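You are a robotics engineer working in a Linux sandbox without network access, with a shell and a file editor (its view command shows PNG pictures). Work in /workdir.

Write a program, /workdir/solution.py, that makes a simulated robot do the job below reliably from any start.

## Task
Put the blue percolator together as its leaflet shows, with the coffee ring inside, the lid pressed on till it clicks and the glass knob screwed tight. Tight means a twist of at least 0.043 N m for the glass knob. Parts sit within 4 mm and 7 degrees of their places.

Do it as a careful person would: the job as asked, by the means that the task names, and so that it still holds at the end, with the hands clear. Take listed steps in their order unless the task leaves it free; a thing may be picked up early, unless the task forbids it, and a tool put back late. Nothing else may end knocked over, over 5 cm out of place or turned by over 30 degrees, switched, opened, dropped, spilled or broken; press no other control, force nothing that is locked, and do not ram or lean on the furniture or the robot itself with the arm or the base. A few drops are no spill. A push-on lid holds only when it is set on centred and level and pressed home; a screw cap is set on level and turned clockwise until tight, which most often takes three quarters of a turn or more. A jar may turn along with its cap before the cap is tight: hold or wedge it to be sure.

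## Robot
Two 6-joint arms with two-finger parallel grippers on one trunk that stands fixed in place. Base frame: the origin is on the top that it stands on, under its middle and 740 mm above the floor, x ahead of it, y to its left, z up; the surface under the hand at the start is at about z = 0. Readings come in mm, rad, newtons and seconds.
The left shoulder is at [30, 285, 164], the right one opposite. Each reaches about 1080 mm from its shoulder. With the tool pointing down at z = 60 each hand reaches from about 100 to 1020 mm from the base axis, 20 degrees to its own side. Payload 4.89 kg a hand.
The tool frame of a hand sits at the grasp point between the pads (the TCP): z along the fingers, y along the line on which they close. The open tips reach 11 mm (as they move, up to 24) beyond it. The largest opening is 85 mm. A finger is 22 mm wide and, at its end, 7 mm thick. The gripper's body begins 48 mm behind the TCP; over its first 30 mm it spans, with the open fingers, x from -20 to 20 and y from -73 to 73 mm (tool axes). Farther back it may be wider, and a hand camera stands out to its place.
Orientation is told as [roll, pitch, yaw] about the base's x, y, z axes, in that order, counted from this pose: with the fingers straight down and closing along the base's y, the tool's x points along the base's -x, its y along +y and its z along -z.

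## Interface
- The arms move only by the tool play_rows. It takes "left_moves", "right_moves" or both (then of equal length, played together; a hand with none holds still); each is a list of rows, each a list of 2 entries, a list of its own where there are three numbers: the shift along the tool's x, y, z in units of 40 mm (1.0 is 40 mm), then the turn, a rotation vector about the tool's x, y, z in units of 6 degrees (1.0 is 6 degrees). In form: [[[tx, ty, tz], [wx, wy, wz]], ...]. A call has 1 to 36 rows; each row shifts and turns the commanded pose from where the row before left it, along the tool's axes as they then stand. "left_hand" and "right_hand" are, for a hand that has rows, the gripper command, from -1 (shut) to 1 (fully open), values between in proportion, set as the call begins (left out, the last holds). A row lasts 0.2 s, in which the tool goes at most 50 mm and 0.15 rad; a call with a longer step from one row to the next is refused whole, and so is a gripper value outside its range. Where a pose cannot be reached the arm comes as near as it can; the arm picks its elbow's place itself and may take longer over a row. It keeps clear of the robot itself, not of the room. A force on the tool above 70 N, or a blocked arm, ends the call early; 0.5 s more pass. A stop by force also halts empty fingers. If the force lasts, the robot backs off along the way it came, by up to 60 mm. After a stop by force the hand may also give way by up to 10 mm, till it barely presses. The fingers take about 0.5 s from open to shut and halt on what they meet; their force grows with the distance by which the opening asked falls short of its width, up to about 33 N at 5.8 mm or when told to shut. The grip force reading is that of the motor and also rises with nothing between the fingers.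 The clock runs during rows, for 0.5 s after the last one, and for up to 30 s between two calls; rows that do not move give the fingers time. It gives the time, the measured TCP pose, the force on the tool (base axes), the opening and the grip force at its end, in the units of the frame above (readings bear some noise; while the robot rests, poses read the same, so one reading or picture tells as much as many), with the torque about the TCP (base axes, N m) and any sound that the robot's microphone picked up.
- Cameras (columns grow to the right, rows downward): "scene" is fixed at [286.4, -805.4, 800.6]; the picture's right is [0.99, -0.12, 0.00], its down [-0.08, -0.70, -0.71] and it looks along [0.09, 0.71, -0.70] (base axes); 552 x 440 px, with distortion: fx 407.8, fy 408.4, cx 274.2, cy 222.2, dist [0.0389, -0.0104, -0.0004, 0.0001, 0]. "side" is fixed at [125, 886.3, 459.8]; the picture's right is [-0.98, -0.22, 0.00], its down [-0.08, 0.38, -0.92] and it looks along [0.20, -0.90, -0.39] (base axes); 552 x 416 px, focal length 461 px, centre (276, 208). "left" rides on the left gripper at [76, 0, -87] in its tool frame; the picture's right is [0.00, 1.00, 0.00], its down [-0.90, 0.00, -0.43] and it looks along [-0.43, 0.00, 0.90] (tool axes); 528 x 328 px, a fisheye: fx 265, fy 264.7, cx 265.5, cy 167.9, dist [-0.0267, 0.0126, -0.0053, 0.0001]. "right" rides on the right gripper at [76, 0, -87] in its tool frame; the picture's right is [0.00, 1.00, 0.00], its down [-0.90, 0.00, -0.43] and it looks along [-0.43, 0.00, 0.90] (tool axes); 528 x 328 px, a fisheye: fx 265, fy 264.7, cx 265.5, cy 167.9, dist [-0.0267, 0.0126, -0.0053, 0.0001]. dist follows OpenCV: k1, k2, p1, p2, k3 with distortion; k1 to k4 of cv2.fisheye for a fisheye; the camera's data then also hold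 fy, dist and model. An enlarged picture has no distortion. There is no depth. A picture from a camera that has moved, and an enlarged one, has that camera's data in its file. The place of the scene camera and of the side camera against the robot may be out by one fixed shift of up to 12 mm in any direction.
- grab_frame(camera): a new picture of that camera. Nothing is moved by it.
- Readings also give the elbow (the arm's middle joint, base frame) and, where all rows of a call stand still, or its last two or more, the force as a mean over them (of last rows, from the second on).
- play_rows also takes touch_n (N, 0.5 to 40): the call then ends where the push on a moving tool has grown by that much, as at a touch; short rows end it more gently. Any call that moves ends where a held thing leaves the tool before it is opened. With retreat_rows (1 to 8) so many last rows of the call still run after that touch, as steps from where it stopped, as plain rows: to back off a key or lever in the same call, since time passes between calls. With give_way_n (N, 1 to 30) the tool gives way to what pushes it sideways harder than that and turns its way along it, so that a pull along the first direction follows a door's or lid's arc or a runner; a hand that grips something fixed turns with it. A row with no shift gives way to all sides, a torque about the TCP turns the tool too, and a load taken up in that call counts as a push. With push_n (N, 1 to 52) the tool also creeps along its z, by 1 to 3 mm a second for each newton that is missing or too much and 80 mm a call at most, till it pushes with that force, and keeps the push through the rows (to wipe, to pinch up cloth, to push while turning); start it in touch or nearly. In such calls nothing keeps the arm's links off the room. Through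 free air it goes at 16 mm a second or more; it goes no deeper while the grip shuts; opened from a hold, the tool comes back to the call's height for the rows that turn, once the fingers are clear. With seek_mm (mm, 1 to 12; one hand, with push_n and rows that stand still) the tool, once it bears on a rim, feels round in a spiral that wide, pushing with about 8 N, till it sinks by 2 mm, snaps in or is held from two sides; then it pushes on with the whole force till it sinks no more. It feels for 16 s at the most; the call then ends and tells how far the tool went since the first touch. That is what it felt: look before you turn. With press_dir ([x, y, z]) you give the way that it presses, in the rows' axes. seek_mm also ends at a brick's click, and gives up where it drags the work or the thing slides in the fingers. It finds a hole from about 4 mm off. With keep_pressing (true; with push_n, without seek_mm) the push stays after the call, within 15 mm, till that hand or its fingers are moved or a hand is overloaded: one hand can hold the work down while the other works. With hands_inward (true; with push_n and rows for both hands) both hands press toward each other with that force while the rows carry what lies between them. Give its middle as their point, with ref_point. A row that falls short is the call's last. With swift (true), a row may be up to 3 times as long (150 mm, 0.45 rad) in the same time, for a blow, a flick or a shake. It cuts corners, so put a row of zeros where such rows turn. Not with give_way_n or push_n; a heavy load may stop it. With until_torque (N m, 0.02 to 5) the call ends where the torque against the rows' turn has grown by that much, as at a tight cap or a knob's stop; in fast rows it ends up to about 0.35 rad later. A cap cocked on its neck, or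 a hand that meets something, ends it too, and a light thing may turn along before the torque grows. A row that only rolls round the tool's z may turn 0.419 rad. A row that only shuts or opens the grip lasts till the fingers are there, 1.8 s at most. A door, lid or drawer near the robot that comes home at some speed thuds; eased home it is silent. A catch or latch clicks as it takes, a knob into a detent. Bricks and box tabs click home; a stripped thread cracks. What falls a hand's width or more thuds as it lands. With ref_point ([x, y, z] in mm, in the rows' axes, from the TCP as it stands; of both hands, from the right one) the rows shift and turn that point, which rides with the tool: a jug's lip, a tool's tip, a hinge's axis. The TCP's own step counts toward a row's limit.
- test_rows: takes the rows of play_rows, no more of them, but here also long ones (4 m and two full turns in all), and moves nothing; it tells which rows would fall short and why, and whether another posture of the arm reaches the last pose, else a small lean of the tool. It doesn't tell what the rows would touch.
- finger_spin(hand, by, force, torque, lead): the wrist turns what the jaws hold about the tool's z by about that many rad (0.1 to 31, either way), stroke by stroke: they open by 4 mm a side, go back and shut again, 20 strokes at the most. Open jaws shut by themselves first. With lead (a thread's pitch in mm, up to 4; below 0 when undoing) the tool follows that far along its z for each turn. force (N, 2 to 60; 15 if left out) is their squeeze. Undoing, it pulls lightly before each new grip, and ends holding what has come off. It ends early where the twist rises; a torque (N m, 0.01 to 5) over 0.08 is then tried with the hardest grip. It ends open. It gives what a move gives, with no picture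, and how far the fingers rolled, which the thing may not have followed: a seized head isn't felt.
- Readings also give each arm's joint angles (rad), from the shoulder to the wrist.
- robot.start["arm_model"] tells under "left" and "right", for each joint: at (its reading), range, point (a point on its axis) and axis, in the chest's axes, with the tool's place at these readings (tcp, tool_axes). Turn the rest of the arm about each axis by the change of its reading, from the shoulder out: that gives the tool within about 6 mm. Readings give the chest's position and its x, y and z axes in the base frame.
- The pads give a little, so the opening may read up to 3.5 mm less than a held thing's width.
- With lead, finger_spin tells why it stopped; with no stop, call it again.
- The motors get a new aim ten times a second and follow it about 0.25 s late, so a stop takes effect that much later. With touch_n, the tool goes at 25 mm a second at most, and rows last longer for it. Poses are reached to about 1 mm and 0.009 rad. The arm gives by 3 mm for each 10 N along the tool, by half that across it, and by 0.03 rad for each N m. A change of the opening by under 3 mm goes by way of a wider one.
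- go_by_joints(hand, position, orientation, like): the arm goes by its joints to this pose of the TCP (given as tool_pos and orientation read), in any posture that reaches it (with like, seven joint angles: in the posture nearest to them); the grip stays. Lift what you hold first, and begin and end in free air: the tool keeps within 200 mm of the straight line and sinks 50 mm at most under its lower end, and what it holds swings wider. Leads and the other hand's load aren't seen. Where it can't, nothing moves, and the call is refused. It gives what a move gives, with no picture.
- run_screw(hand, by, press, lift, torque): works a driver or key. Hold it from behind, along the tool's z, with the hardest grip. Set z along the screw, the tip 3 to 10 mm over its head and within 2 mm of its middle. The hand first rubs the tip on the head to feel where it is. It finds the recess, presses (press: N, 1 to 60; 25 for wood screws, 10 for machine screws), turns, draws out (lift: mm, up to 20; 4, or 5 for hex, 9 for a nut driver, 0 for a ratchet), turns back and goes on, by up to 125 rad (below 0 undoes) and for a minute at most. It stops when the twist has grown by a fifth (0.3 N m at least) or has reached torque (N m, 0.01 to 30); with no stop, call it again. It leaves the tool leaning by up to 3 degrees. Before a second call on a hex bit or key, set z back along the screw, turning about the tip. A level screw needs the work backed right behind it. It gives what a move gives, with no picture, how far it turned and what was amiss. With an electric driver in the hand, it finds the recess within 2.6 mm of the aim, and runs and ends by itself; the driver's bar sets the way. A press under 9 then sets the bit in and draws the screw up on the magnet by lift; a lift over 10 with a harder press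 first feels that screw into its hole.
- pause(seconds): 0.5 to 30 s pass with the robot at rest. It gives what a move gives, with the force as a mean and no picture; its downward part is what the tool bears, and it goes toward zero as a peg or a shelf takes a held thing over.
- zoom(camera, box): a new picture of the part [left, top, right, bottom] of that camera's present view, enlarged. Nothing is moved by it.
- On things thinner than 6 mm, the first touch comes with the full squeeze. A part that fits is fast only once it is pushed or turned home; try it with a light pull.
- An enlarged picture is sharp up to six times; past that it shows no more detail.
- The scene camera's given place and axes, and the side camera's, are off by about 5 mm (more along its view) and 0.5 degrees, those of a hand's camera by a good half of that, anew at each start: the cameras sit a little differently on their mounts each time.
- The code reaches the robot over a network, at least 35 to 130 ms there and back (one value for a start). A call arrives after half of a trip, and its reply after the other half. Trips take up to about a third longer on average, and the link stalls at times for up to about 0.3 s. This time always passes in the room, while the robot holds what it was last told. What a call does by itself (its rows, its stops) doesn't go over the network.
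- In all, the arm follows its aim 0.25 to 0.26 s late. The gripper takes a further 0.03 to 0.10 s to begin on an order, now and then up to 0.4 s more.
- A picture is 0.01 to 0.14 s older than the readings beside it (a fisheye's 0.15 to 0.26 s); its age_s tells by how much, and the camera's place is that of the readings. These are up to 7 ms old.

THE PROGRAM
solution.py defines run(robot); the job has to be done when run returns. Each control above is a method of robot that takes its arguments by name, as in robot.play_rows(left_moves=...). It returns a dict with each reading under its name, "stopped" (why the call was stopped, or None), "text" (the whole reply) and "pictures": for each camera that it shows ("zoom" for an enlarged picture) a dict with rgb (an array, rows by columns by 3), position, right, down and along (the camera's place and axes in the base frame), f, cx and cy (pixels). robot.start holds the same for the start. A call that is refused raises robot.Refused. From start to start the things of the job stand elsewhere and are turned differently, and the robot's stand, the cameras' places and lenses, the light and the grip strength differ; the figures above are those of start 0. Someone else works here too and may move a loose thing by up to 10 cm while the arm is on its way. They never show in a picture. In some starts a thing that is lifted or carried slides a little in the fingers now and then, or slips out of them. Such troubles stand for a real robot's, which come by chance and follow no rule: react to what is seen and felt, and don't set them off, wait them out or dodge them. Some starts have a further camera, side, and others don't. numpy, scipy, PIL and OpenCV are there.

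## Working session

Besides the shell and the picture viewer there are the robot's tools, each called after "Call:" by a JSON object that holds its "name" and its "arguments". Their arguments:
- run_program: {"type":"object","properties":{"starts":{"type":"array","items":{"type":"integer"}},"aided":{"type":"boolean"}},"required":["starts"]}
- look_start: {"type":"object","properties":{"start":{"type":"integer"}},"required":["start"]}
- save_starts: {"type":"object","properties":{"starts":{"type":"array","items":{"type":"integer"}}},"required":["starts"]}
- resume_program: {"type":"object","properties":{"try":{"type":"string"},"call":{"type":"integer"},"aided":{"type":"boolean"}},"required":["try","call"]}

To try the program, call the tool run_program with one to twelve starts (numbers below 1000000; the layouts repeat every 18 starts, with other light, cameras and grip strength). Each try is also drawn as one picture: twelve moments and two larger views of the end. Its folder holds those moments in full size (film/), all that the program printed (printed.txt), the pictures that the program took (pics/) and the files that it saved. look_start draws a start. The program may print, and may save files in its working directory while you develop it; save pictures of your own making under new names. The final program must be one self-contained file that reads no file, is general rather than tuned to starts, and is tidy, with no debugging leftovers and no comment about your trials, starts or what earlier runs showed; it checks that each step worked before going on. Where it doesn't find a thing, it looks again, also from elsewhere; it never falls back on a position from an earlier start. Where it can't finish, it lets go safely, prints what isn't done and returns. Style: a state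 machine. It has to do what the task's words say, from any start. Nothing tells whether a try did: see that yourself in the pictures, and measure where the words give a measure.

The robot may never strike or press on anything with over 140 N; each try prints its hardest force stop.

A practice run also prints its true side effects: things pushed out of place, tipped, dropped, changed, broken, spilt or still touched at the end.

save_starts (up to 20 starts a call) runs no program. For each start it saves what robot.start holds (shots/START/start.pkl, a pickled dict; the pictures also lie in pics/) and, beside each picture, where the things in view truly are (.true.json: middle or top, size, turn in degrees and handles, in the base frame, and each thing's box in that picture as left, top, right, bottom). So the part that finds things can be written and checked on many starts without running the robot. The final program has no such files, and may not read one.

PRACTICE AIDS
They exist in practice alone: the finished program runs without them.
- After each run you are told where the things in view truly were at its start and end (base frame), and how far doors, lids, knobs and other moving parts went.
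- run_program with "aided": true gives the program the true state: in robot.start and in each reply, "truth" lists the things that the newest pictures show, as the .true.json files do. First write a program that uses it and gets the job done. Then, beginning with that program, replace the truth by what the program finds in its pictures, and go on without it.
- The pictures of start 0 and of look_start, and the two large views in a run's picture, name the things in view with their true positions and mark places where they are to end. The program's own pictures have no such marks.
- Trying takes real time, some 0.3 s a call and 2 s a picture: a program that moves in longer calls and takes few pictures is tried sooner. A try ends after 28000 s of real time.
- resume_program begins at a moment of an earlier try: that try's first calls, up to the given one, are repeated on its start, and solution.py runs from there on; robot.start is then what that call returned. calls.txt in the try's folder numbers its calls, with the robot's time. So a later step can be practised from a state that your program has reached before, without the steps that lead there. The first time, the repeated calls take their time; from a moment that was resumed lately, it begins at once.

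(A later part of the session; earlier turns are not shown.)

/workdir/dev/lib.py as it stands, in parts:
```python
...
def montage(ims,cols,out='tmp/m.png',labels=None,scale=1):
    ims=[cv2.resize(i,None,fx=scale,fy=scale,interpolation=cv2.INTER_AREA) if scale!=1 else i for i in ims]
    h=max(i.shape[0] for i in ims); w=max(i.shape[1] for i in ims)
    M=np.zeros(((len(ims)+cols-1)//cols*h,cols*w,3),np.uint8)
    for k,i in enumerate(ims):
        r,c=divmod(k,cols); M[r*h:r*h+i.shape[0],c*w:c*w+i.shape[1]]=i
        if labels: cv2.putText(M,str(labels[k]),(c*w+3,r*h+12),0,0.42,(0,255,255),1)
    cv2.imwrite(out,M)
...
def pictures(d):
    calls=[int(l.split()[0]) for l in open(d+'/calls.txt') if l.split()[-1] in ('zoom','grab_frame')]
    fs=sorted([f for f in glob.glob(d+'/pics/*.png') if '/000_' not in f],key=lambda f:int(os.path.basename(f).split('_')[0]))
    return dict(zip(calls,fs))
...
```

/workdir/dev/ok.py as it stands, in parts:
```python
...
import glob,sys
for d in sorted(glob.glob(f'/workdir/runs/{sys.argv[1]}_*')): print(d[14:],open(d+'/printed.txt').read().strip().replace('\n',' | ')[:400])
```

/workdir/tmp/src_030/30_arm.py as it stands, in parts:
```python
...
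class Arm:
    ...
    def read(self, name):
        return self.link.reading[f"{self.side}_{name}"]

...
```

```bash
cd /workdir && cat dev/build.sh dev/hooks.py dev/lib.py dev/e_drop.py dev/sub.py; ls; ls runs 2>/dev/null | tail -50
```

```text
#!/bin/bash
# build.sh final | dev [experiment.py] | resume TRY CALL [experiment.py]
cd /workdir
python3 - "$@" <<'P'
import sys,glob,re,pickle,base64
s='\n\n'.join(open(f).read().rstrip('\n')+'\n' for f in sorted(glob.glob('src/*.py')))
a=sys.argv[1:]
if a[0]!='final':
    states=re.findall(r'    def (\w+)\(self\):\n',s[s.index('    # States.'):]); res=None
    if a[0]=='resume':
        snaps=pickle.load(open(f'runs/{a[1]}/snap.pkl','rb')); c=int(a[2]); print('state',snaps[c][0])
        res=base64.b64encode(pickle.dumps((c,*snaps[c])))
    s+=f"\nRESUME={res!r}\nSTATES={states}\n"+open('dev/hooks.py').read()
    if a[-1].endswith('.py'): s+='\n'+open(a[-1]).read()
open('solution.py','w').write(s); compile(s,'solution.py','exec')
P

# ---- development hooks (never part of the final program)
import pickle, time, traceback, builtins, base64
_NAMES={'pot':'enamel percolator pot','pump stem':'pump stem','spring':'basket spring','basket':'coffee basket','coffee ring':'coffee filter ring','spreader plate':'spreader plate','lid':'percolator lid','glass knob':'glass knob'}
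_T={}; _REC=[]; _SNAP={}; _S=dict(state='',calls=0,pics=0); _LOG=[]
def log(*a): _LOG.append(' '.join(str(x) for x in a))
def print(*a): log('!!',*a); builtins.print(f"#{_S['calls']}",*a)
def _true(name):
    t=_T.get(_NAMES[name])
    if t is None: return None
    c=np.array(t['centre'],float)
    if name=='pot': y=np.radians(t['yaw']); c[:2]-=13.5*np.array([np.cos(y),np.sin(y)])
    c[2]=t['foot_top_z'][0]; return c
_call=Link.call
def _hook_call(self,name,**a):
    r=_call(self,name,**a); _S['calls']+=1
    if r.get('pictures'):
        for p in r['pictures'].values(): _S['pics']+=1; p['call']=_S['calls']
        if 'truth' in r:
            _S['fresh']={t['name'] for t in r['truth']}
            for t in r['truth']: _T[t['name']]=t
    if name=='test_rows':
        if 'fall short' in r['text']: log('   test_rows:',r['text'][:120].replace('\n',' '))
    elif name!='play_rows' and r.get('heard'): log('   heard',name,r['heard'])
    elif name=='play_rows' and (r['stopped'] or r.get('heard') or 'touch_n' in a or 'push_n' in a):
        s='left' if 'left_moves' in a else 'right'
        log(f"   #{_S['calls']} p={np.round(r[s+'_tool_pos'],1).tolist()} F={r[s+'_ft_force']} Tz={r[s+'_torque'][2]} w={r[s+'_gripper_width']} {str(r['stopped']).replace('stopped in row','row').replace('the force on the tool changed by as much','TOUCH')[:50]} {r.get('heard','')}")
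    return r
Link.call=_hook_call
def _hook_match(self,view,part,place,freedom,least=CLEAR_FIT):
    if view is None: log('   no view'); return None
    others=self.in_the_way(part)
    pose,q=view.fit(part.body,place,freedom,others)
    t=_true(part.name) if _NAMES[part.name] in _S.get('fresh',()) else None
    hand=self.held is not None and part is self.part
    tt=_T.get(_NAMES[part.name],{}).get('tilt')
    log(f"   #{_S['calls']} fit {part.name}{' in hand' if hand else ''} q={q:.2f}{'' if q>=least*(1 if self.arm.calibrated else .65) else ' NO'} moved={np.round(pose[:3,3]-place[:3,3],1).tolist()} tilt={np.degrees(tilt_of(pose)):.1f}"+('' if t is None else f" err={np.round(pose[:3,3]-t,1).tolist()} true tilt {tt}"))
    _REC.append(dict(call=view.lens['call'],state=_S['state'],part=part.name,hand=hand,cam=view.pose,tool=view.tool,opening=view.opening,place=place,freedom=freedom,pose=pose,q=q,least=least,truth=t,tilt=tt,side=self.arm.side,
        thing=_T.get(_NAMES[part.name]),others=[([p.name for p in LEAFLET_ORDER if p.body is b][0],w) for b,w in others]))
    return pose if q>=least*(1 if self.arm.calibrated else .65) else None
Job.match=_hook_match
_cc=camera_correction
def camera_correction(*a):
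    c,m=_cc(*a); log('   correction',c[:3,3].round(2),np.degrees(turn_vector(c[:3,:3])).round(2),'misfit',round(m,3)); return c,m
def _snapshot(j):
    d={k:v for k,v in j.__dict__.items() if k not in ('link','cell','places','stack','spots','arm','setbacks','views')}
    arms=[{k:({kk:vv for kk,vv in v.items() if kk!='rgb'} if k=='lens' else v) for k,v in a.__dict__.items() if k!='link'} for a in j.cell.arms]
    return pickle.dumps(dict(d=d,arms=arms,places={p.name:w for p,w in j.places.items()},stack=len(j.stack),spots={p.name:w for p,w in j.spots.items()},
        arm=j.cell.arms.index(j.arm),setbacks=[(str(s),getattr(s,'then',None)) for s in j.setbacks],edge=j.cell.far_edge,clicked=j.link.clicked,
        reading={k:v for k,v in j.link.reading.items() if k not in ('pictures','truth')}))
def _restore(robot,blob):
    z=pickle.loads(blob); by={p.name:p for p in LEAFLET_ORDER}
    j=object.__new__(Job); j.__dict__.update(z['d']); j.link=Link(robot); j.link.clicked=z['clicked']
    j.link.reading={**z['reading'],**j.link.reading}
    arms=[]
    for d in z['arms']:
        a=object.__new__(Arm); a.__dict__.update(d); a.link=j.link; a.lens['rgb']=np.zeros((328,528,3),np.uint8); arms.append(a)
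    j.cell=Cell(arms); j.cell.far_edge=z['edge']; j.places=j.cell.places; j.places.update({by[n]:w for n,w in z['places'].items()})
    j.stack=LEAFLET_ORDER[:z['stack']]; j.spots={by[n]:w for n,w in z['spots'].items()}; j.arm=arms[z['arm']]; j.setbacks=[Setback(*s) for s in z['setbacks']]
    return j
def _wrap(name):
    f=getattr(Job,name)
    def g(self):
        if _S.get('jump'): return _S.pop('jump')
        _S['state']=name; t0=time.process_time()
        _SNAP[_S['calls']]=(name,_snapshot(self))
        log(f"#{_S['calls']} t={self.link.reading['t']:.0f} {name} {self.part.name}")
        if 'before' in globals():
            n=before(self,name)
            if n: return n
        n=f(self)
        if name=='survey':
            for p in LEAFLET_ORDER:
                if p in self.spots:
                    w=self.places.get(p); t=_true(p.name)
                    log('   ',p.name,None if w is None else w[:2,3].round(),[round(float(s),2) for s,_ in self.spots.get(p,[])[:3]],'' if t is None else f"true {t.round()} tilt {_T[_NAMES[p.name]]['tilt']}", (round(np.degrees(np.arctan2(w[1,0],w[0,0]))),_T.get(_NAMES['pot'],{}).get('yaw')) if p is POT and w is not None else '')
        if name=='choose' and n=='find': log(f"    {self.arm.side} lean {np.degrees(np.arcsin(self.pickup[2,0])):.0f} roll {self.arm.roll(self.pickup):.1f}")
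        if name=='screw': log('    turned',round(self.turned,2))
        if time.process_time()-t0>8: log('    cpu',round(time.process_time()-t0))
        return n
    setattr(Job,name,g)
for _n in STATES: _wrap(_n)
def run(robot):
    for t in robot.start.get('truth',[]): _T[t['name']]=t
    t0=time.time()
    try:
        if RESUME:
            _S['calls'],_S['jump'],blob=pickle.loads(base64.b64decode(RESUME)); _restore(robot,blob).run()
        else: Job(robot).run()
    except Exception: print(traceback.format_exc())
    builtins.print('sounds',' '.join(re.findall('snap|pop|thud|crack',' '.join(_LOG))),'calls',_S['calls'],'pics',_S['pics'],'real',round(time.time()-t0))
    pickle.dump(_REC,open('rec.pkl','wb')); pickle.dump(_SNAP,open('snap.pkl','wb')); open('log.txt','w').write('\n'.join(_LOG)+'\n')
import sys,os,json,pickle,glob,time
import numpy as np,cv2
os.chdir('/workdir')
for f in sorted(glob.glob('src/[0-5]*.py')): exec(compile(open(f).read(),f,'exec'))
NAMES={'pot':'enamel percolator pot','stem':'pump stem','spring':'basket spring','basket':'coffee basket','ring':'coffee filter ring','spreader':'spreader plate','lid':'percolator lid','knob':'glass knob'}
P=dict(zip(NAMES,LEAFLET_ORDER)); KEY={p:n for n,p in P.items()}; BODIES={n:p.body for n,p in P.items()}
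def load(path):
    d=json.load(open(path[:-4]+'.json'))
    d={k:(np.array(v) if isinstance(v,list) else v) for k,v in d.items()}
    d['rgb']=cv2.imread(path)[:,:,::-1].copy(); return d
def true_place(T,name):
    t=T.get(NAMES[name])
    if t is None: return None
    c=np.array(t['centre'],float)
    if name=='pot': y=np.radians(t['yaw']); c[:2]-=13.5*np.array([np.cos(y),np.sin(y)])
    c[2]=t['foot_top_z'][0]; return c
def overlay(view,body,pose,scale=1,col=(0,255,0),im=None):
    if im is None: im=cv2.resize(np.ascontiguousarray(view.lens['rgb'][:,:,::-1]),None,fx=scale,fy=scale,interpolation=cv2.INTER_CUBIC)
    eye=carried(np.linalg.inv(pose),view.pose[:3,3]); p,w=body.edges(eye)
    for u,v in view.project(carried(pose,p)):
        cv2.circle(im,(int(((u+.5)*scale-.5)*16),int(((v+.5)*scale-.5)*16)),14,col,-1,cv2.LINE_AA,4)
    return im
def montage(ims,cols,out='tmp/m.png',labels=None,scale=1):
    ims=[cv2.resize(i,None,fx=scale,fy=scale,interpolation=cv2.INTER_AREA) if scale!=1 else i for i in ims]
    h=max(i.shape[0] for i in ims); w=max(i.shape[1] for i in ims)
    M=np.zeros(((len(ims)+cols-1)//cols*h,cols*w,3),np.uint8)
    for k,i in enumerate(ims):
        r,c=divmod(k,cols); M[r*h:r*h+i.shape[0],c*w:c*w+i.shape[1]]=i
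        if labels: cv2.putText(M,str(labels[k]),(c*w+3,r*h+12),0,0.42,(0,255,255),1)
    cv2.imwrite(out,M)
BYNAME={p.name:p for p in LEAFLET_ORDER}
def pictures(d):
    calls=[int(l.split()[0]) for l in open(d+'/calls.txt') if l.split()[-1] in ('zoom','grab_frame')]
    fs=sorted([f for f in glob.glob(d+'/pics/*.png') if '/000_' not in f],key=lambda f:int(os.path.basename(f).split('_')[0]))
    return dict(zip(calls,fs))
def records(pattern,part=None,state=None,hand=None):
    out=[]
    for f in sorted(glob.glob(f'runs/{pattern}/rec.pkl')):
        d=os.path.dirname(f); files=pictures(d)
        for r in pickle.load(open(f,'rb')):
            if part and r['part']!=P[part].name: continue
            if state and r['state'] not in state: continue
            if hand is not None and r['hand']!=hand: continue
            r['run']=d[5:]; r["file"]=files.get(r["call"]); out.append(r)
    return out
def view_of(r):
    v=View(load(r['file']),np.eye(4),r['tool'],r['opening']); v.pose=r['cam']; return v
def others_of(r): return [(BYNAME[n].body,w) for n,w in r['others']]
def show(r,pose=None,body=None,gamma=0.8):
    v=view_of(r); body=body or BYNAME[r['part']].body; pose=r['pose'] if pose is None else pose
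    im=((np.ascontiguousarray(v.lens['rgb'][:,:,::-1])/255.)**gamma*255).astype(np.uint8)
    p,a=v.edges(body,pose,others_of(r))
    if len(p):
      for u,w in v.project(carried(pose,p)): cv2.circle(im,(int(u*16),int(w*16)),14,(0,255,0),-1,cv2.LINE_AA,4)
    return im
MOUNT=None
def survey_views(d,first=0,count=6):
    """the wide pictures of a try, as Views"""
    global MOUNT
    if MOUNT is None:
        class R: start=pickle.load(open('shots/0/start.pkl','rb'))
        MOUNT=Arm(Link(R),'left').mount
    fs=[f for c,f in sorted(pictures(d).items()) if 'zoom' not in f][first:first+count]
    out=[]
    for f in fs:
        p=load(f); out.append(View(p,np.eye(4),camera_pose(p)@np.linalg.inv(MOUNT),85.0))
    return out
def layout(s):
    T={}
    for f in glob.glob(f'shots/{s%18}/pics/*.true.json'):
        for t in json.load(open(f))['things']: T[t['name']]=t
    if s%18==13: T['basket spring']=dict(centre=[116,160,8],foot_top_z=[0,16])
    return T
_todo=[p for p in (SPRING,KNOB,SPREADER,RING,STEM,BASKET,LID) for _ in range(3 if p in (SPRING,KNOB,SPREADER) else 1)]
def before(j,state):
    if state=='survey' and _S.get('began'): _todo[:]=[p for p in _todo if p is not j.part]; return 'choose'
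    if state=='choose':
        _S['began']=1; j.setbacks=[]
        if not _todo: return 'end'
        LEAFLET_ORDER[:]=[POT,_todo[0]]
    if state=='carry':
        arm,part=j.arm,j.part; _todo.pop(0); rng=np.random.default_rng(int(j.link.reading['t']*10))
        ob=j.cell.obstacles(arm); path=None
        for pose in j.holding(frame([*j.places[POT][:2,3],140]),ob):
            path=j.cell.route(arm,j.peek(pose[:3,:3]),arm.opening,j.load)
            if path and arm.reaches(path): break
        k=min(len(path)-3,int(rng.integers(6,12)))
        arm.follow(path[:k]); w=arm.opening; p0=(arm.pose@j.held)[:3,3]
        st=arm.follow(path[k:],opening=w+rng.uniform(0.6,1.2)); p1=(arm.pose@j.held)[:3,3]; heard=j.link.reading.get('heard')
        j.held=None; arm.grip(85); arm.follow([],rest=10)
        j.travel(frame([p0[0]*.5+150,p0[1]*.7,420],hand_axes(0,.4)),85); arm.picture(); t=_T[_NAMES[part.name]]
        print(part.name,'from',p0.round(),'to',p1.round(),bool(st),heard,'->',t['centre'],'tilt',t['tilt'],'' if _NAMES[part.name] in _S['fresh'] else 'STALE')
        if t['tilt']<3 and t['foot_top_z'][0]<2: j.places[part]=frame([*t['centre'][:2],0])
        else: _todo[:]=[p for p in _todo if p is not part]
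        return 'choose'
def sub(f,old,new,n=1):
    f={'J':'src/60_job.py','A':'src/30_arm.py','C':'src/40_cell.py','V':'src/20_view.py','S':'src/25_sight.py','P':'src/15_parts.py','G':'src/10_geom.py','H':'dev/hooks.py'}.get(f,f)
    s=open(f).read()
    if isinstance(old,tuple): i=s.index(old[0]); old=s[i:s.index(old[1],i)]
    assert s.count(old)>=1,(f,old); assert n!=1 or s.count(old)==1,(f,old,s.count(old)); open(f,'w').write(s.replace(old,new))
dev
pics
runs
shots
solution.py
src
start0
tmp
023_start44
023_start48
024_start38
024_start41
024_start47
024_start48
025_start38
026_start38
026_start39
026_start42
026_start44
026_start45
026_start46
026_start49
026_start50
026_start51
026_start52
026_start53
027_start51
028_start38
028_start42
028_start51
028_start54
028_start55
028_start56
028_start57
028_start58
028_start59
028_start60
028_start61
028_start62
029_start51
029_start54
029_start55
029_start57
030_start54
030_start56
030_start59
030_start62
031_start63
031_start64
031_start65
031_start66
031_start67
031_start68
031_start69
031_start70
032_start65
032_start68
032_start70
```

```bash
cd /workdir; for f in runs/0*/printed.txt; do grep -H "slipped" $f | sed 's#runs/##; s#/printed.txt##'; done; echo; ls runs | grep -v resume | wc -l; for d in runs/0*; do n=$(wc -l < $d/calls.txt); [ $n -gt 250 ] && echo -n "$(basename $d) "; done
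```

```text
018_start19:pump stem, carry: it slipped in the fingers
018_start19:lid, carry: it slipped in the fingers
021_start37:#137 coffee ring, grasp: it slipped out of the fingers
021_start47:#138 coffee ring, carry: it slipped out of the fingers
022_start38:#209 lid, insert: it slipped out of the fingers
023_start44:#54 lid, carry: it slipped out of the fingers
024_start38:#55 lid, carry: it slipped out of the fingers
026_start38:#71 pump stem, insert: it slipped out of the fingers
028_start51:#267 lid, grasp: it slipped out of the fingers
028_start54:#55 pump stem, carry: it slipped out of the fingers
028_start61:#220 lid, carry: it slipped out of the fingers
028_start62:#127 basket, carry: it slipped out of the fingers
031_start70:spreader plate, carry: it slipped out of the fingers
031_start70:lid, carry: it slipped out of the fingers

99
010_start0 011_start0 012_start0 013_start0 014_start0 018_start19 018_start21 018_start27 018_start30 019_start30 020_start36 020_start43 020_start47 020_start48 021_start37 021_start38 021_start40 021_start41 021_start43 021_start44 021_start47 021_start48 022_start38 026_start39 026_start44 026_start45 026_start46 026_start49 026_start50 026_start51 026_start52 026_start53 027_start51 028_start38 028_start42 028_start51 028_start54 028_start55 028_start56 028_start57 028_start58 028_start59 028_start60 028_start61 028_start62 030_start54 030_start56 030_start59 030_start62 031_start63 031_start64 031_start65 031_start66 031_start67 031_start68 031_start69 031_start70 032_start65 032_start68 032_start70 bash: runs/002_start3/calls.txt: No such file or directory
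bash: [: -gt: unary operator expected
```

```bash
cd /workdir && for d in runs/030_*; do echo == $d; cat $d/printed.txt | cut -c1-200; done; cat runs/030_start54/*.json 2>/dev/null | head -5; ls runs/030_start54
```

```text
== runs/030_start54
#65 spring from [382. 390. 210.] to [ 501. -203.  328.] False thud -> [383.0, 389.0, 8.0] tilt 0 
#89 spring from [453. 316. 221.] to [ 499. -201.  330.] False thud -> [446.0, 300.0, 7.0] tilt 90 
#94 glass knob, approach: the arm fell short
#117 glass knob, carry: row 1 steps farther than a row can; nothing moved
#125 glass knob from [ 155. -108.  221.] to [ 502. -204.  321.] False thud -> [224.0, -365.0, 17.0] tilt 88 
#147 spreader plate from [215. -86. 196.] to [ 504. -201.  328.] False thud -> [222.0, -91.0, 9.0] tilt 0 
#170 spreader plate from [ 295. -133.  235.] to [ 501. -197.  327.] False thud -> [302.0, -140.0, 9.0] tilt 0 
#190 spreader plate from [ 363. -232.  291.] to [ 388. -269.  329.] False thud -> [204.0, -183.0, 9.0] tilt 0 
#196 coffee ring, approach: it isn't where it was
#223 coffee ring from [353. 134. 195.] to [ 499. -201.  334.] False thud -> [393.0, 64.0, 13.0] tilt 0 
#243 pump stem from [316. -58. 208.] to [ 502. -200.  229.] False thud -> [316.0, -65.0, 125.0] tilt 0 
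#249 basket, approach: it isn't where it was
#257 basket, approach: it isn't where it was
#312 lid from [ 431. -356.  241.] to [ 499. -180.  309.] False thud -> [435.0, -351.0, 18.0] tilt 0 
sounds thud thud thud thud thud thud thud thud thud thud thud thud thud thud thud thud thud thud calls 312 pics 62 real 741
== runs/030_start56
#65 spring from [273.  37. 263.] to [ 337. -109.  330.] False thud -> [273.0, 31.0, 8.0] tilt 0 
#86 spring from [280.  -1. 244.] to [285. -60. 342.] False thud, thud -> [277.0, -21.0, 11.0] tilt 90 
#107 glass knob from [401. -65. 245.] to [357. -35. 321.] False thud -> [397.0, -63.0, 18.0] tilt 0 
#127 glass knob from [376. -64. 218.] to [283. -56. 330.] False thud -> [424.0, -110.0, 18.0] tilt 180 
#168 spreader plate from [ 258. -266.  211.] to [284.  56. 308.] False thud -> [255.0, -262.0, 9.0] tilt 0 
#189 spreader plate from [ 269. -238.  209.] to [348. -15. 327.] False thud -> [270.0, -237.0, 9.0] tilt 0 
#209 spreader plate from [ 315. -135.  256.] to [336.   2. 327.] False thud -> [514.0, -257.0, 9.0] tilt 0 
#234 coffee ring from [385.  68. 239.] to [ 338. -105.  334.] False thud -> [378.0, 48.0, 13.0] tilt 0 
#256 pump stem from [298. 242. 208.] to [209. -36. 231.] False thud -> [299.0, 226.0, 80.0] tilt 0 
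#277 basket from [405. 279. 211.] to [ 338. -103.  309.] False thud -> [432.0, 218.0, 23.0] tilt 0 
#301 lid from [ 371. -435.  213.] to [337.   1. 307.] False thud -> [371.0, -435.0, 18.0] tilt 0 
sounds thud thud thud thud thud thud thud thud thud thud thud thud thud thud thud thud thud thud thud thud thud thud thud thud calls 301 pics 53 real 691
== runs/030_start59
#64 spring from [258. -35. 262.] to [369. -35. 329.] False thud -> [149.0, -5.0, 7.0] tilt 90 
#70 glass knob, approach: it isn't where it was
#98 glass knob from [159. -45. 237.] to [228. -16. 321.] False thud -> [164.0, -45.0, 18.0] tilt 0 
#122 glass knob from [189. -48. 212.] to [357. -50. 319.] False thud -> [192.0, -51.0, 18.0] tilt 0 
#144 glass knob from [219. -45. 213.] to [379.   3. 319.] False thud -> [174.0, -18.0, 18.0] tilt 180 
#164 spreader plate from [420. -11. 218.] to [339. -65. 326.] False thud -> [417.0, -13.0, 9.0] tilt 0 
#183 spreader plate from [366. -48. 284.] to [339. -64. 327.] False thud -> [454.0, -156.0, 9.0] tilt 0 
#207 spreader plate from [ 422. -122.  239.] to [356. -55. 327.] False thud -> [417.0, -117.0, 9.0] tilt 0 
#228 coffee ring from [321. 114. 247.] to [378. -77. 311.] False thud -> [322.0, 94.0, 13.0] tilt 0 
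#249 pump stem from [215.   9. 209.] to [356. -51. 229.] False thud -> [82.0, 98.0, 22.0] tilt 103 
#271 basket from [424. 195. 206.] to [354. -52. 309.] False thud -> [425.0, 193.0, 23.0] tilt 0 
#291 lid from [ 349. -176.  211.] to [374. -17. 308.] False thud -> [352.0, -167.0, 20.0] tilt 2 
sounds thud thud thud thud thud thud thud thud thud thud thud thud thud thud thud thud thud thud thud thud calls 291 pics 51 real 618
== runs/030_start62
#65 spring from [407. 170. 218.] to [241. -32. 327.] False thud, thud -> [382.0, 338.0, 8.0] tilt 180 
#108 glass knob from [ 409. -381.  224.] to [317.  92. 318.] False thud -> [384.0, -473.0, 17.0] tilt 88 
#129 spreader plate from [ 278. -277.  203.] to [311. 133. 309.] False thud -> [279.0, -277.0, 9.0] tilt 0 
#153 spreader plate from [ 324. -174.  235.] to [314.  95. 330.] False thud -> [325.0, -172.0, 9.0] tilt 0 
#178 spreader plate from [340. -69. 248.] to [316.  96. 329.] False thud -> [342.0, -67.0, 9.0] tilt 0 
#202 coffee ring from [332. 180. 245.] to [336. -39. 316.] False thud -> [331.0, 180.0, 13.0] tilt 0 
#225 pump stem from [170.  76. 210.] to [315. -15. 228.] False thud -> [126.0, 91.0, 80.0] tilt 0 
#246 basket from [411. 123. 196.] to [314. -14. 311.] False thud -> [400.0, 109.0, 23.0] tilt 0 
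#271 lid from [ 440. -204.  234.] to [314.  93. 305.] False thud -> [464.0, -236.0, 18.0] tilt 0 
sounds thud thud thud thud thud thud thud thud thud thud thud thud thud thud thud thud thud thud thud thud calls 271 pics 47 real 583
calls.txt
film
film.png
log.txt
pics
printed.txt
rec.pkl
snap.pkl
solution.py
```

```bash
cd /workdir && grep -h "fit glass knob in hand" runs/0{26,27,28,32}*/log.txt | cut -c1-150; echo; grep -h "fit spring in hand" runs/0{26,27,28,32}*/log.txt | cut -c1-150
```

```text
   #264 fit glass knob in hand q=0.67 moved=[0.3, 1.2, -1.0] tilt=0.3 err=[0.5, 0.8, -1.0] true tilt 0
   #241 fit glass knob in hand q=0.60 moved=[0.8, 0.3, -2.9] tilt=0.0 err=[1.5, 0.7, -1.2] true tilt 0
   #253 fit glass knob in hand q=0.77 moved=[0.6, -0.5, -0.3] tilt=0.2 err=[0.3, -0.7, -0.3] true tilt 1
   #253 fit glass knob in hand q=0.60 moved=[-0.2, 0.0, -0.7] tilt=0.2 err=[0.4, 1.0, -0.1] true tilt 1
   #249 fit glass knob in hand q=0.61 moved=[0.4, -0.1, -1.0] tilt=0.3 err=[1.4, 0.6, -0.8] true tilt 0
   #250 fit glass knob in hand q=0.56 moved=[0.3, -1.1, -0.8] tilt=0.4 err=[1.2, -0.4, -1.4] true tilt 0
   #235 fit glass knob in hand q=0.56 moved=[0.4, 0.4, -2.2] tilt=0.4 err=[0.5, 1.7, -1.8] true tilt 1
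   #258 fit glass knob in hand q=0.65 moved=[-0.4, -0.0, -0.3] tilt=0.1 err=[0.2, 1.3, -0.6] true tilt 1
   #250 fit glass knob in hand q=0.75 moved=[0.3, 0.2, -0.4] tilt=0.3 err=[1.2, 1.3, 0.1] true tilt 0
   #256 fit glass knob in hand q=0.66 moved=[0.0, 0.8, -1.0] tilt=0.2 err=[0.6, 2.0, -1.2] true tilt 0
   #299 fit glass knob in hand q=0.66 moved=[0.0, 0.2, -1.3] tilt=0.1 err=[-0.5, -0.1, -0.6] true tilt 0
   #292 fit glass knob in hand q=0.54 moved=[-0.5, -0.5, -1.3] tilt=0.3 err=[-0.3, -1.1, 0.8] true tilt 2
   #284 fit glass knob in hand q=0.54 moved=[0.3, 0.2, -2.9] tilt=0.3 err=[1.3, 0.8, -0.5] true tilt 0
   #253 fit glass knob in hand q=0.65 moved=[-0.1, 0.8, -0.5] tilt=0.5 err=[0.4, 2.2, -0.5] true tilt 1
   #265 fit glass knob in hand q=0.54 moved=[0.8, 0.2, -0.7] tilt=0.3 err=[0.4, 0.6, -0.1] true tilt 1
   #290 fit glass knob in hand q=0.60 moved=[0.2, 1.0, -0.6] tilt=0.3 err=[-0.1, 1.2, -0.5] true tilt 1
   #239 fit glass knob in hand q=0.71 moved=[0.5, 0.4, -0.6] tilt=0.2 err=[-0.1, 0.8, -0.4] true tilt 0
   #240 fit glass knob in hand q=0.68 moved=[0.5, -0.3, -0.1] tilt=0.0 err=[0.3, -0.3, 0.2] true tilt 0
   #290 fit glass knob in hand q=0.48 moved=[-0.2, 1.1, 0.9] tilt=0.3 err=[-1.0, -0.1, 0.6] true tilt 1
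   #323 fit glass knob in hand q=0.60 moved=[0.5, 1.1, -0.7] tilt=0.3 err=[-0.2, 0.4, -0.5] true tilt 0
   #288 fit glass knob in hand q=0.55 moved=[-0.4, 1.3, -9.4] tilt=0.1 err=[-0.3, 0.3, -9.5] true tilt 0
   #300 fit glass knob in hand q=0.51 moved=[-0.3, 0.1, -3.1] tilt=0.4 err=[-0.8, 0.6, -12.5] true tilt 1
   #329 fit glass knob in hand q=0.73 moved=[-0.6, 0.6, 1.4] tilt=0.2 err=[-0.9, 0.0, 0.5] true tilt 1
   #290 fit glass knob in hand q=0.49 moved=[-0.5, -0.4, 0.2] tilt=0.2 err=[-0.2, -0.5, 1.0] true tilt 0
   #279 fit glass knob in hand q=0.71 moved=[-0.1, 1.0, -0.6] tilt=0.2 err=[0.3, 1.6, -0.3] true tilt 0

   #118 fit spring in hand q=0.46 moved=[0.0, 0.0, -2.1] tilt=0.0 err=[-1.5, 1.2, -2.5] true tilt 0
   #87 fit spring in hand q=0.42 moved=[0.0, 0.0, -3.6] tilt=0.0 err=[0.0, 0.5, -4.1] true tilt 0
   #90 fit spring in hand q=0.66 moved=[0.0, 0.0, 0.9] tilt=0.0 err=[-1.3, 1.1, 0.7] true tilt 0
   #99 fit spring in hand q=0.49 moved=[-0.0, 0.0, -1.1] tilt=0.1 err=[0.9, -0.3, -1.0] true tilt 0
   #84 fit spring in hand q=0.56 moved=[0.0, -0.0, -0.7] tilt=0.2 err=[0.8, 0.2, -0.4] true tilt 1
   #80 fit spring in hand q=0.58 moved=[0.0, -0.0, 0.2] tilt=0.1 err=[-0.2, 0.7, 0.3] true tilt 0
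   #89 fit spring in hand q=0.65 moved=[0.0, -0.0, -0.6] tilt=0.2 err=[0.3, -0.4, -1.0] true tilt 0
   #93 fit spring in hand q=0.81 moved=[0.0, 0.0, 1.3] tilt=0.3 err=[-0.5, -0.3, 0.7] true tilt 1
   #91 fit spring in hand q=0.51 moved=[-0.0, -0.0, -0.0] tilt=0.3 err=[0.6, 0.2, -0.3] true tilt 1
   #87 fit spring in hand q=0.61 moved=[-0.0, 0.0, 0.4] tilt=0.2 err=[0.3, -0.7, -0.1] true tilt 0
   #87 fit spring in hand q=0.66 moved=[0.0, 0.0, -0.2] tilt=0.1 err=[0.2, -1.0, -0.2] true tilt 0
   #102 fit spring in hand q=0.60 moved=[-0.0, -0.0, 0.6] tilt=0.1 err=[0.4, -0.3, 0.4] true tilt 0
   #122 fit spring in hand q=0.51 moved=[0.0, 0.0, 2.0] tilt=0.3 err=[-0.8, -0.9, 1.5] true tilt 1
   #89 fit spring in hand q=0.51 moved=[-0.0, -0.0, -0.3] tilt=0.2 err=[0.3, -0.3, -1.0] true tilt 1
   #89 fit spring in hand q=0.49 moved=[0.0, -0.0, -4.6] tilt=0.1 err=[0.4, -0.3, -4.7] true tilt 0
   #111 fit spring in hand q=0.55 moved=[-0.0, -0.0, 0.3] tilt=0.1 err=[-0.5, 0.4, 0.2] true tilt 0
   #91 fit spring in hand q=0.50 moved=[0.0, 0.0, 2.0] tilt=0.3 err=[-0.7, 0.8, 0.9] true tilt 0
   #93 fit spring in hand q=0.52 moved=[-0.0, 0.0, -0.9] tilt=0.2 err=[-0.5, 0.1, -1.5] true tilt 0
   #85 fit spring in hand q=0.47 moved=[0.0, -0.0, -1.6] tilt=0.1 err=[0.7, -0.1, -2.5] true tilt 1
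   #85 fit spring in hand q=0.40 moved=[-0.0, 0.0, -0.3] tilt=0.2 err=[-0.2, -0.8, -0.6] true tilt 0
   #102 fit spring in hand q=0.59 moved=[-0.0, 0.0, -0.6] tilt=0.1 err=[1.5, -0.6, -0.3] true tilt 0
   #97 fit spring in hand q=0.59 moved=[0.0, 0.0, 1.7] tilt=0.2 err=[0.8, -0.2, 1.5] true tilt 0
   #103 fit spring in hand q=0.48 moved=[-0.0, -0.0, -1.2] tilt=0.1 err=[0.3, -0.0, -1.3] true tilt 0
   #86 fit spring in hand q=0.46 moved=[-0.0, 0.0, -0.1] tilt=0.1 err=[-0.3, -0.6, -0.2] true tilt 0
```

```bash
cd /workdir && cat > dev/t30.py <<'E'
exec(open('dev/lib.py').read())
ims=[];lab=[]
for d,calls in (('030_start59',(64,249)),('030_start54',(89,125)),('030_start56',(127,)),('030_start62',(108,))):
    f=pictures('runs/'+d)
    for c in calls:
        ims.append(cv2.imread(f[c])); lab.append(f'{d} {c}')
montage(ims,2,labels=lab,scale=1.3)
E
python3 dev/t30.py
```

```text
(no output)
```

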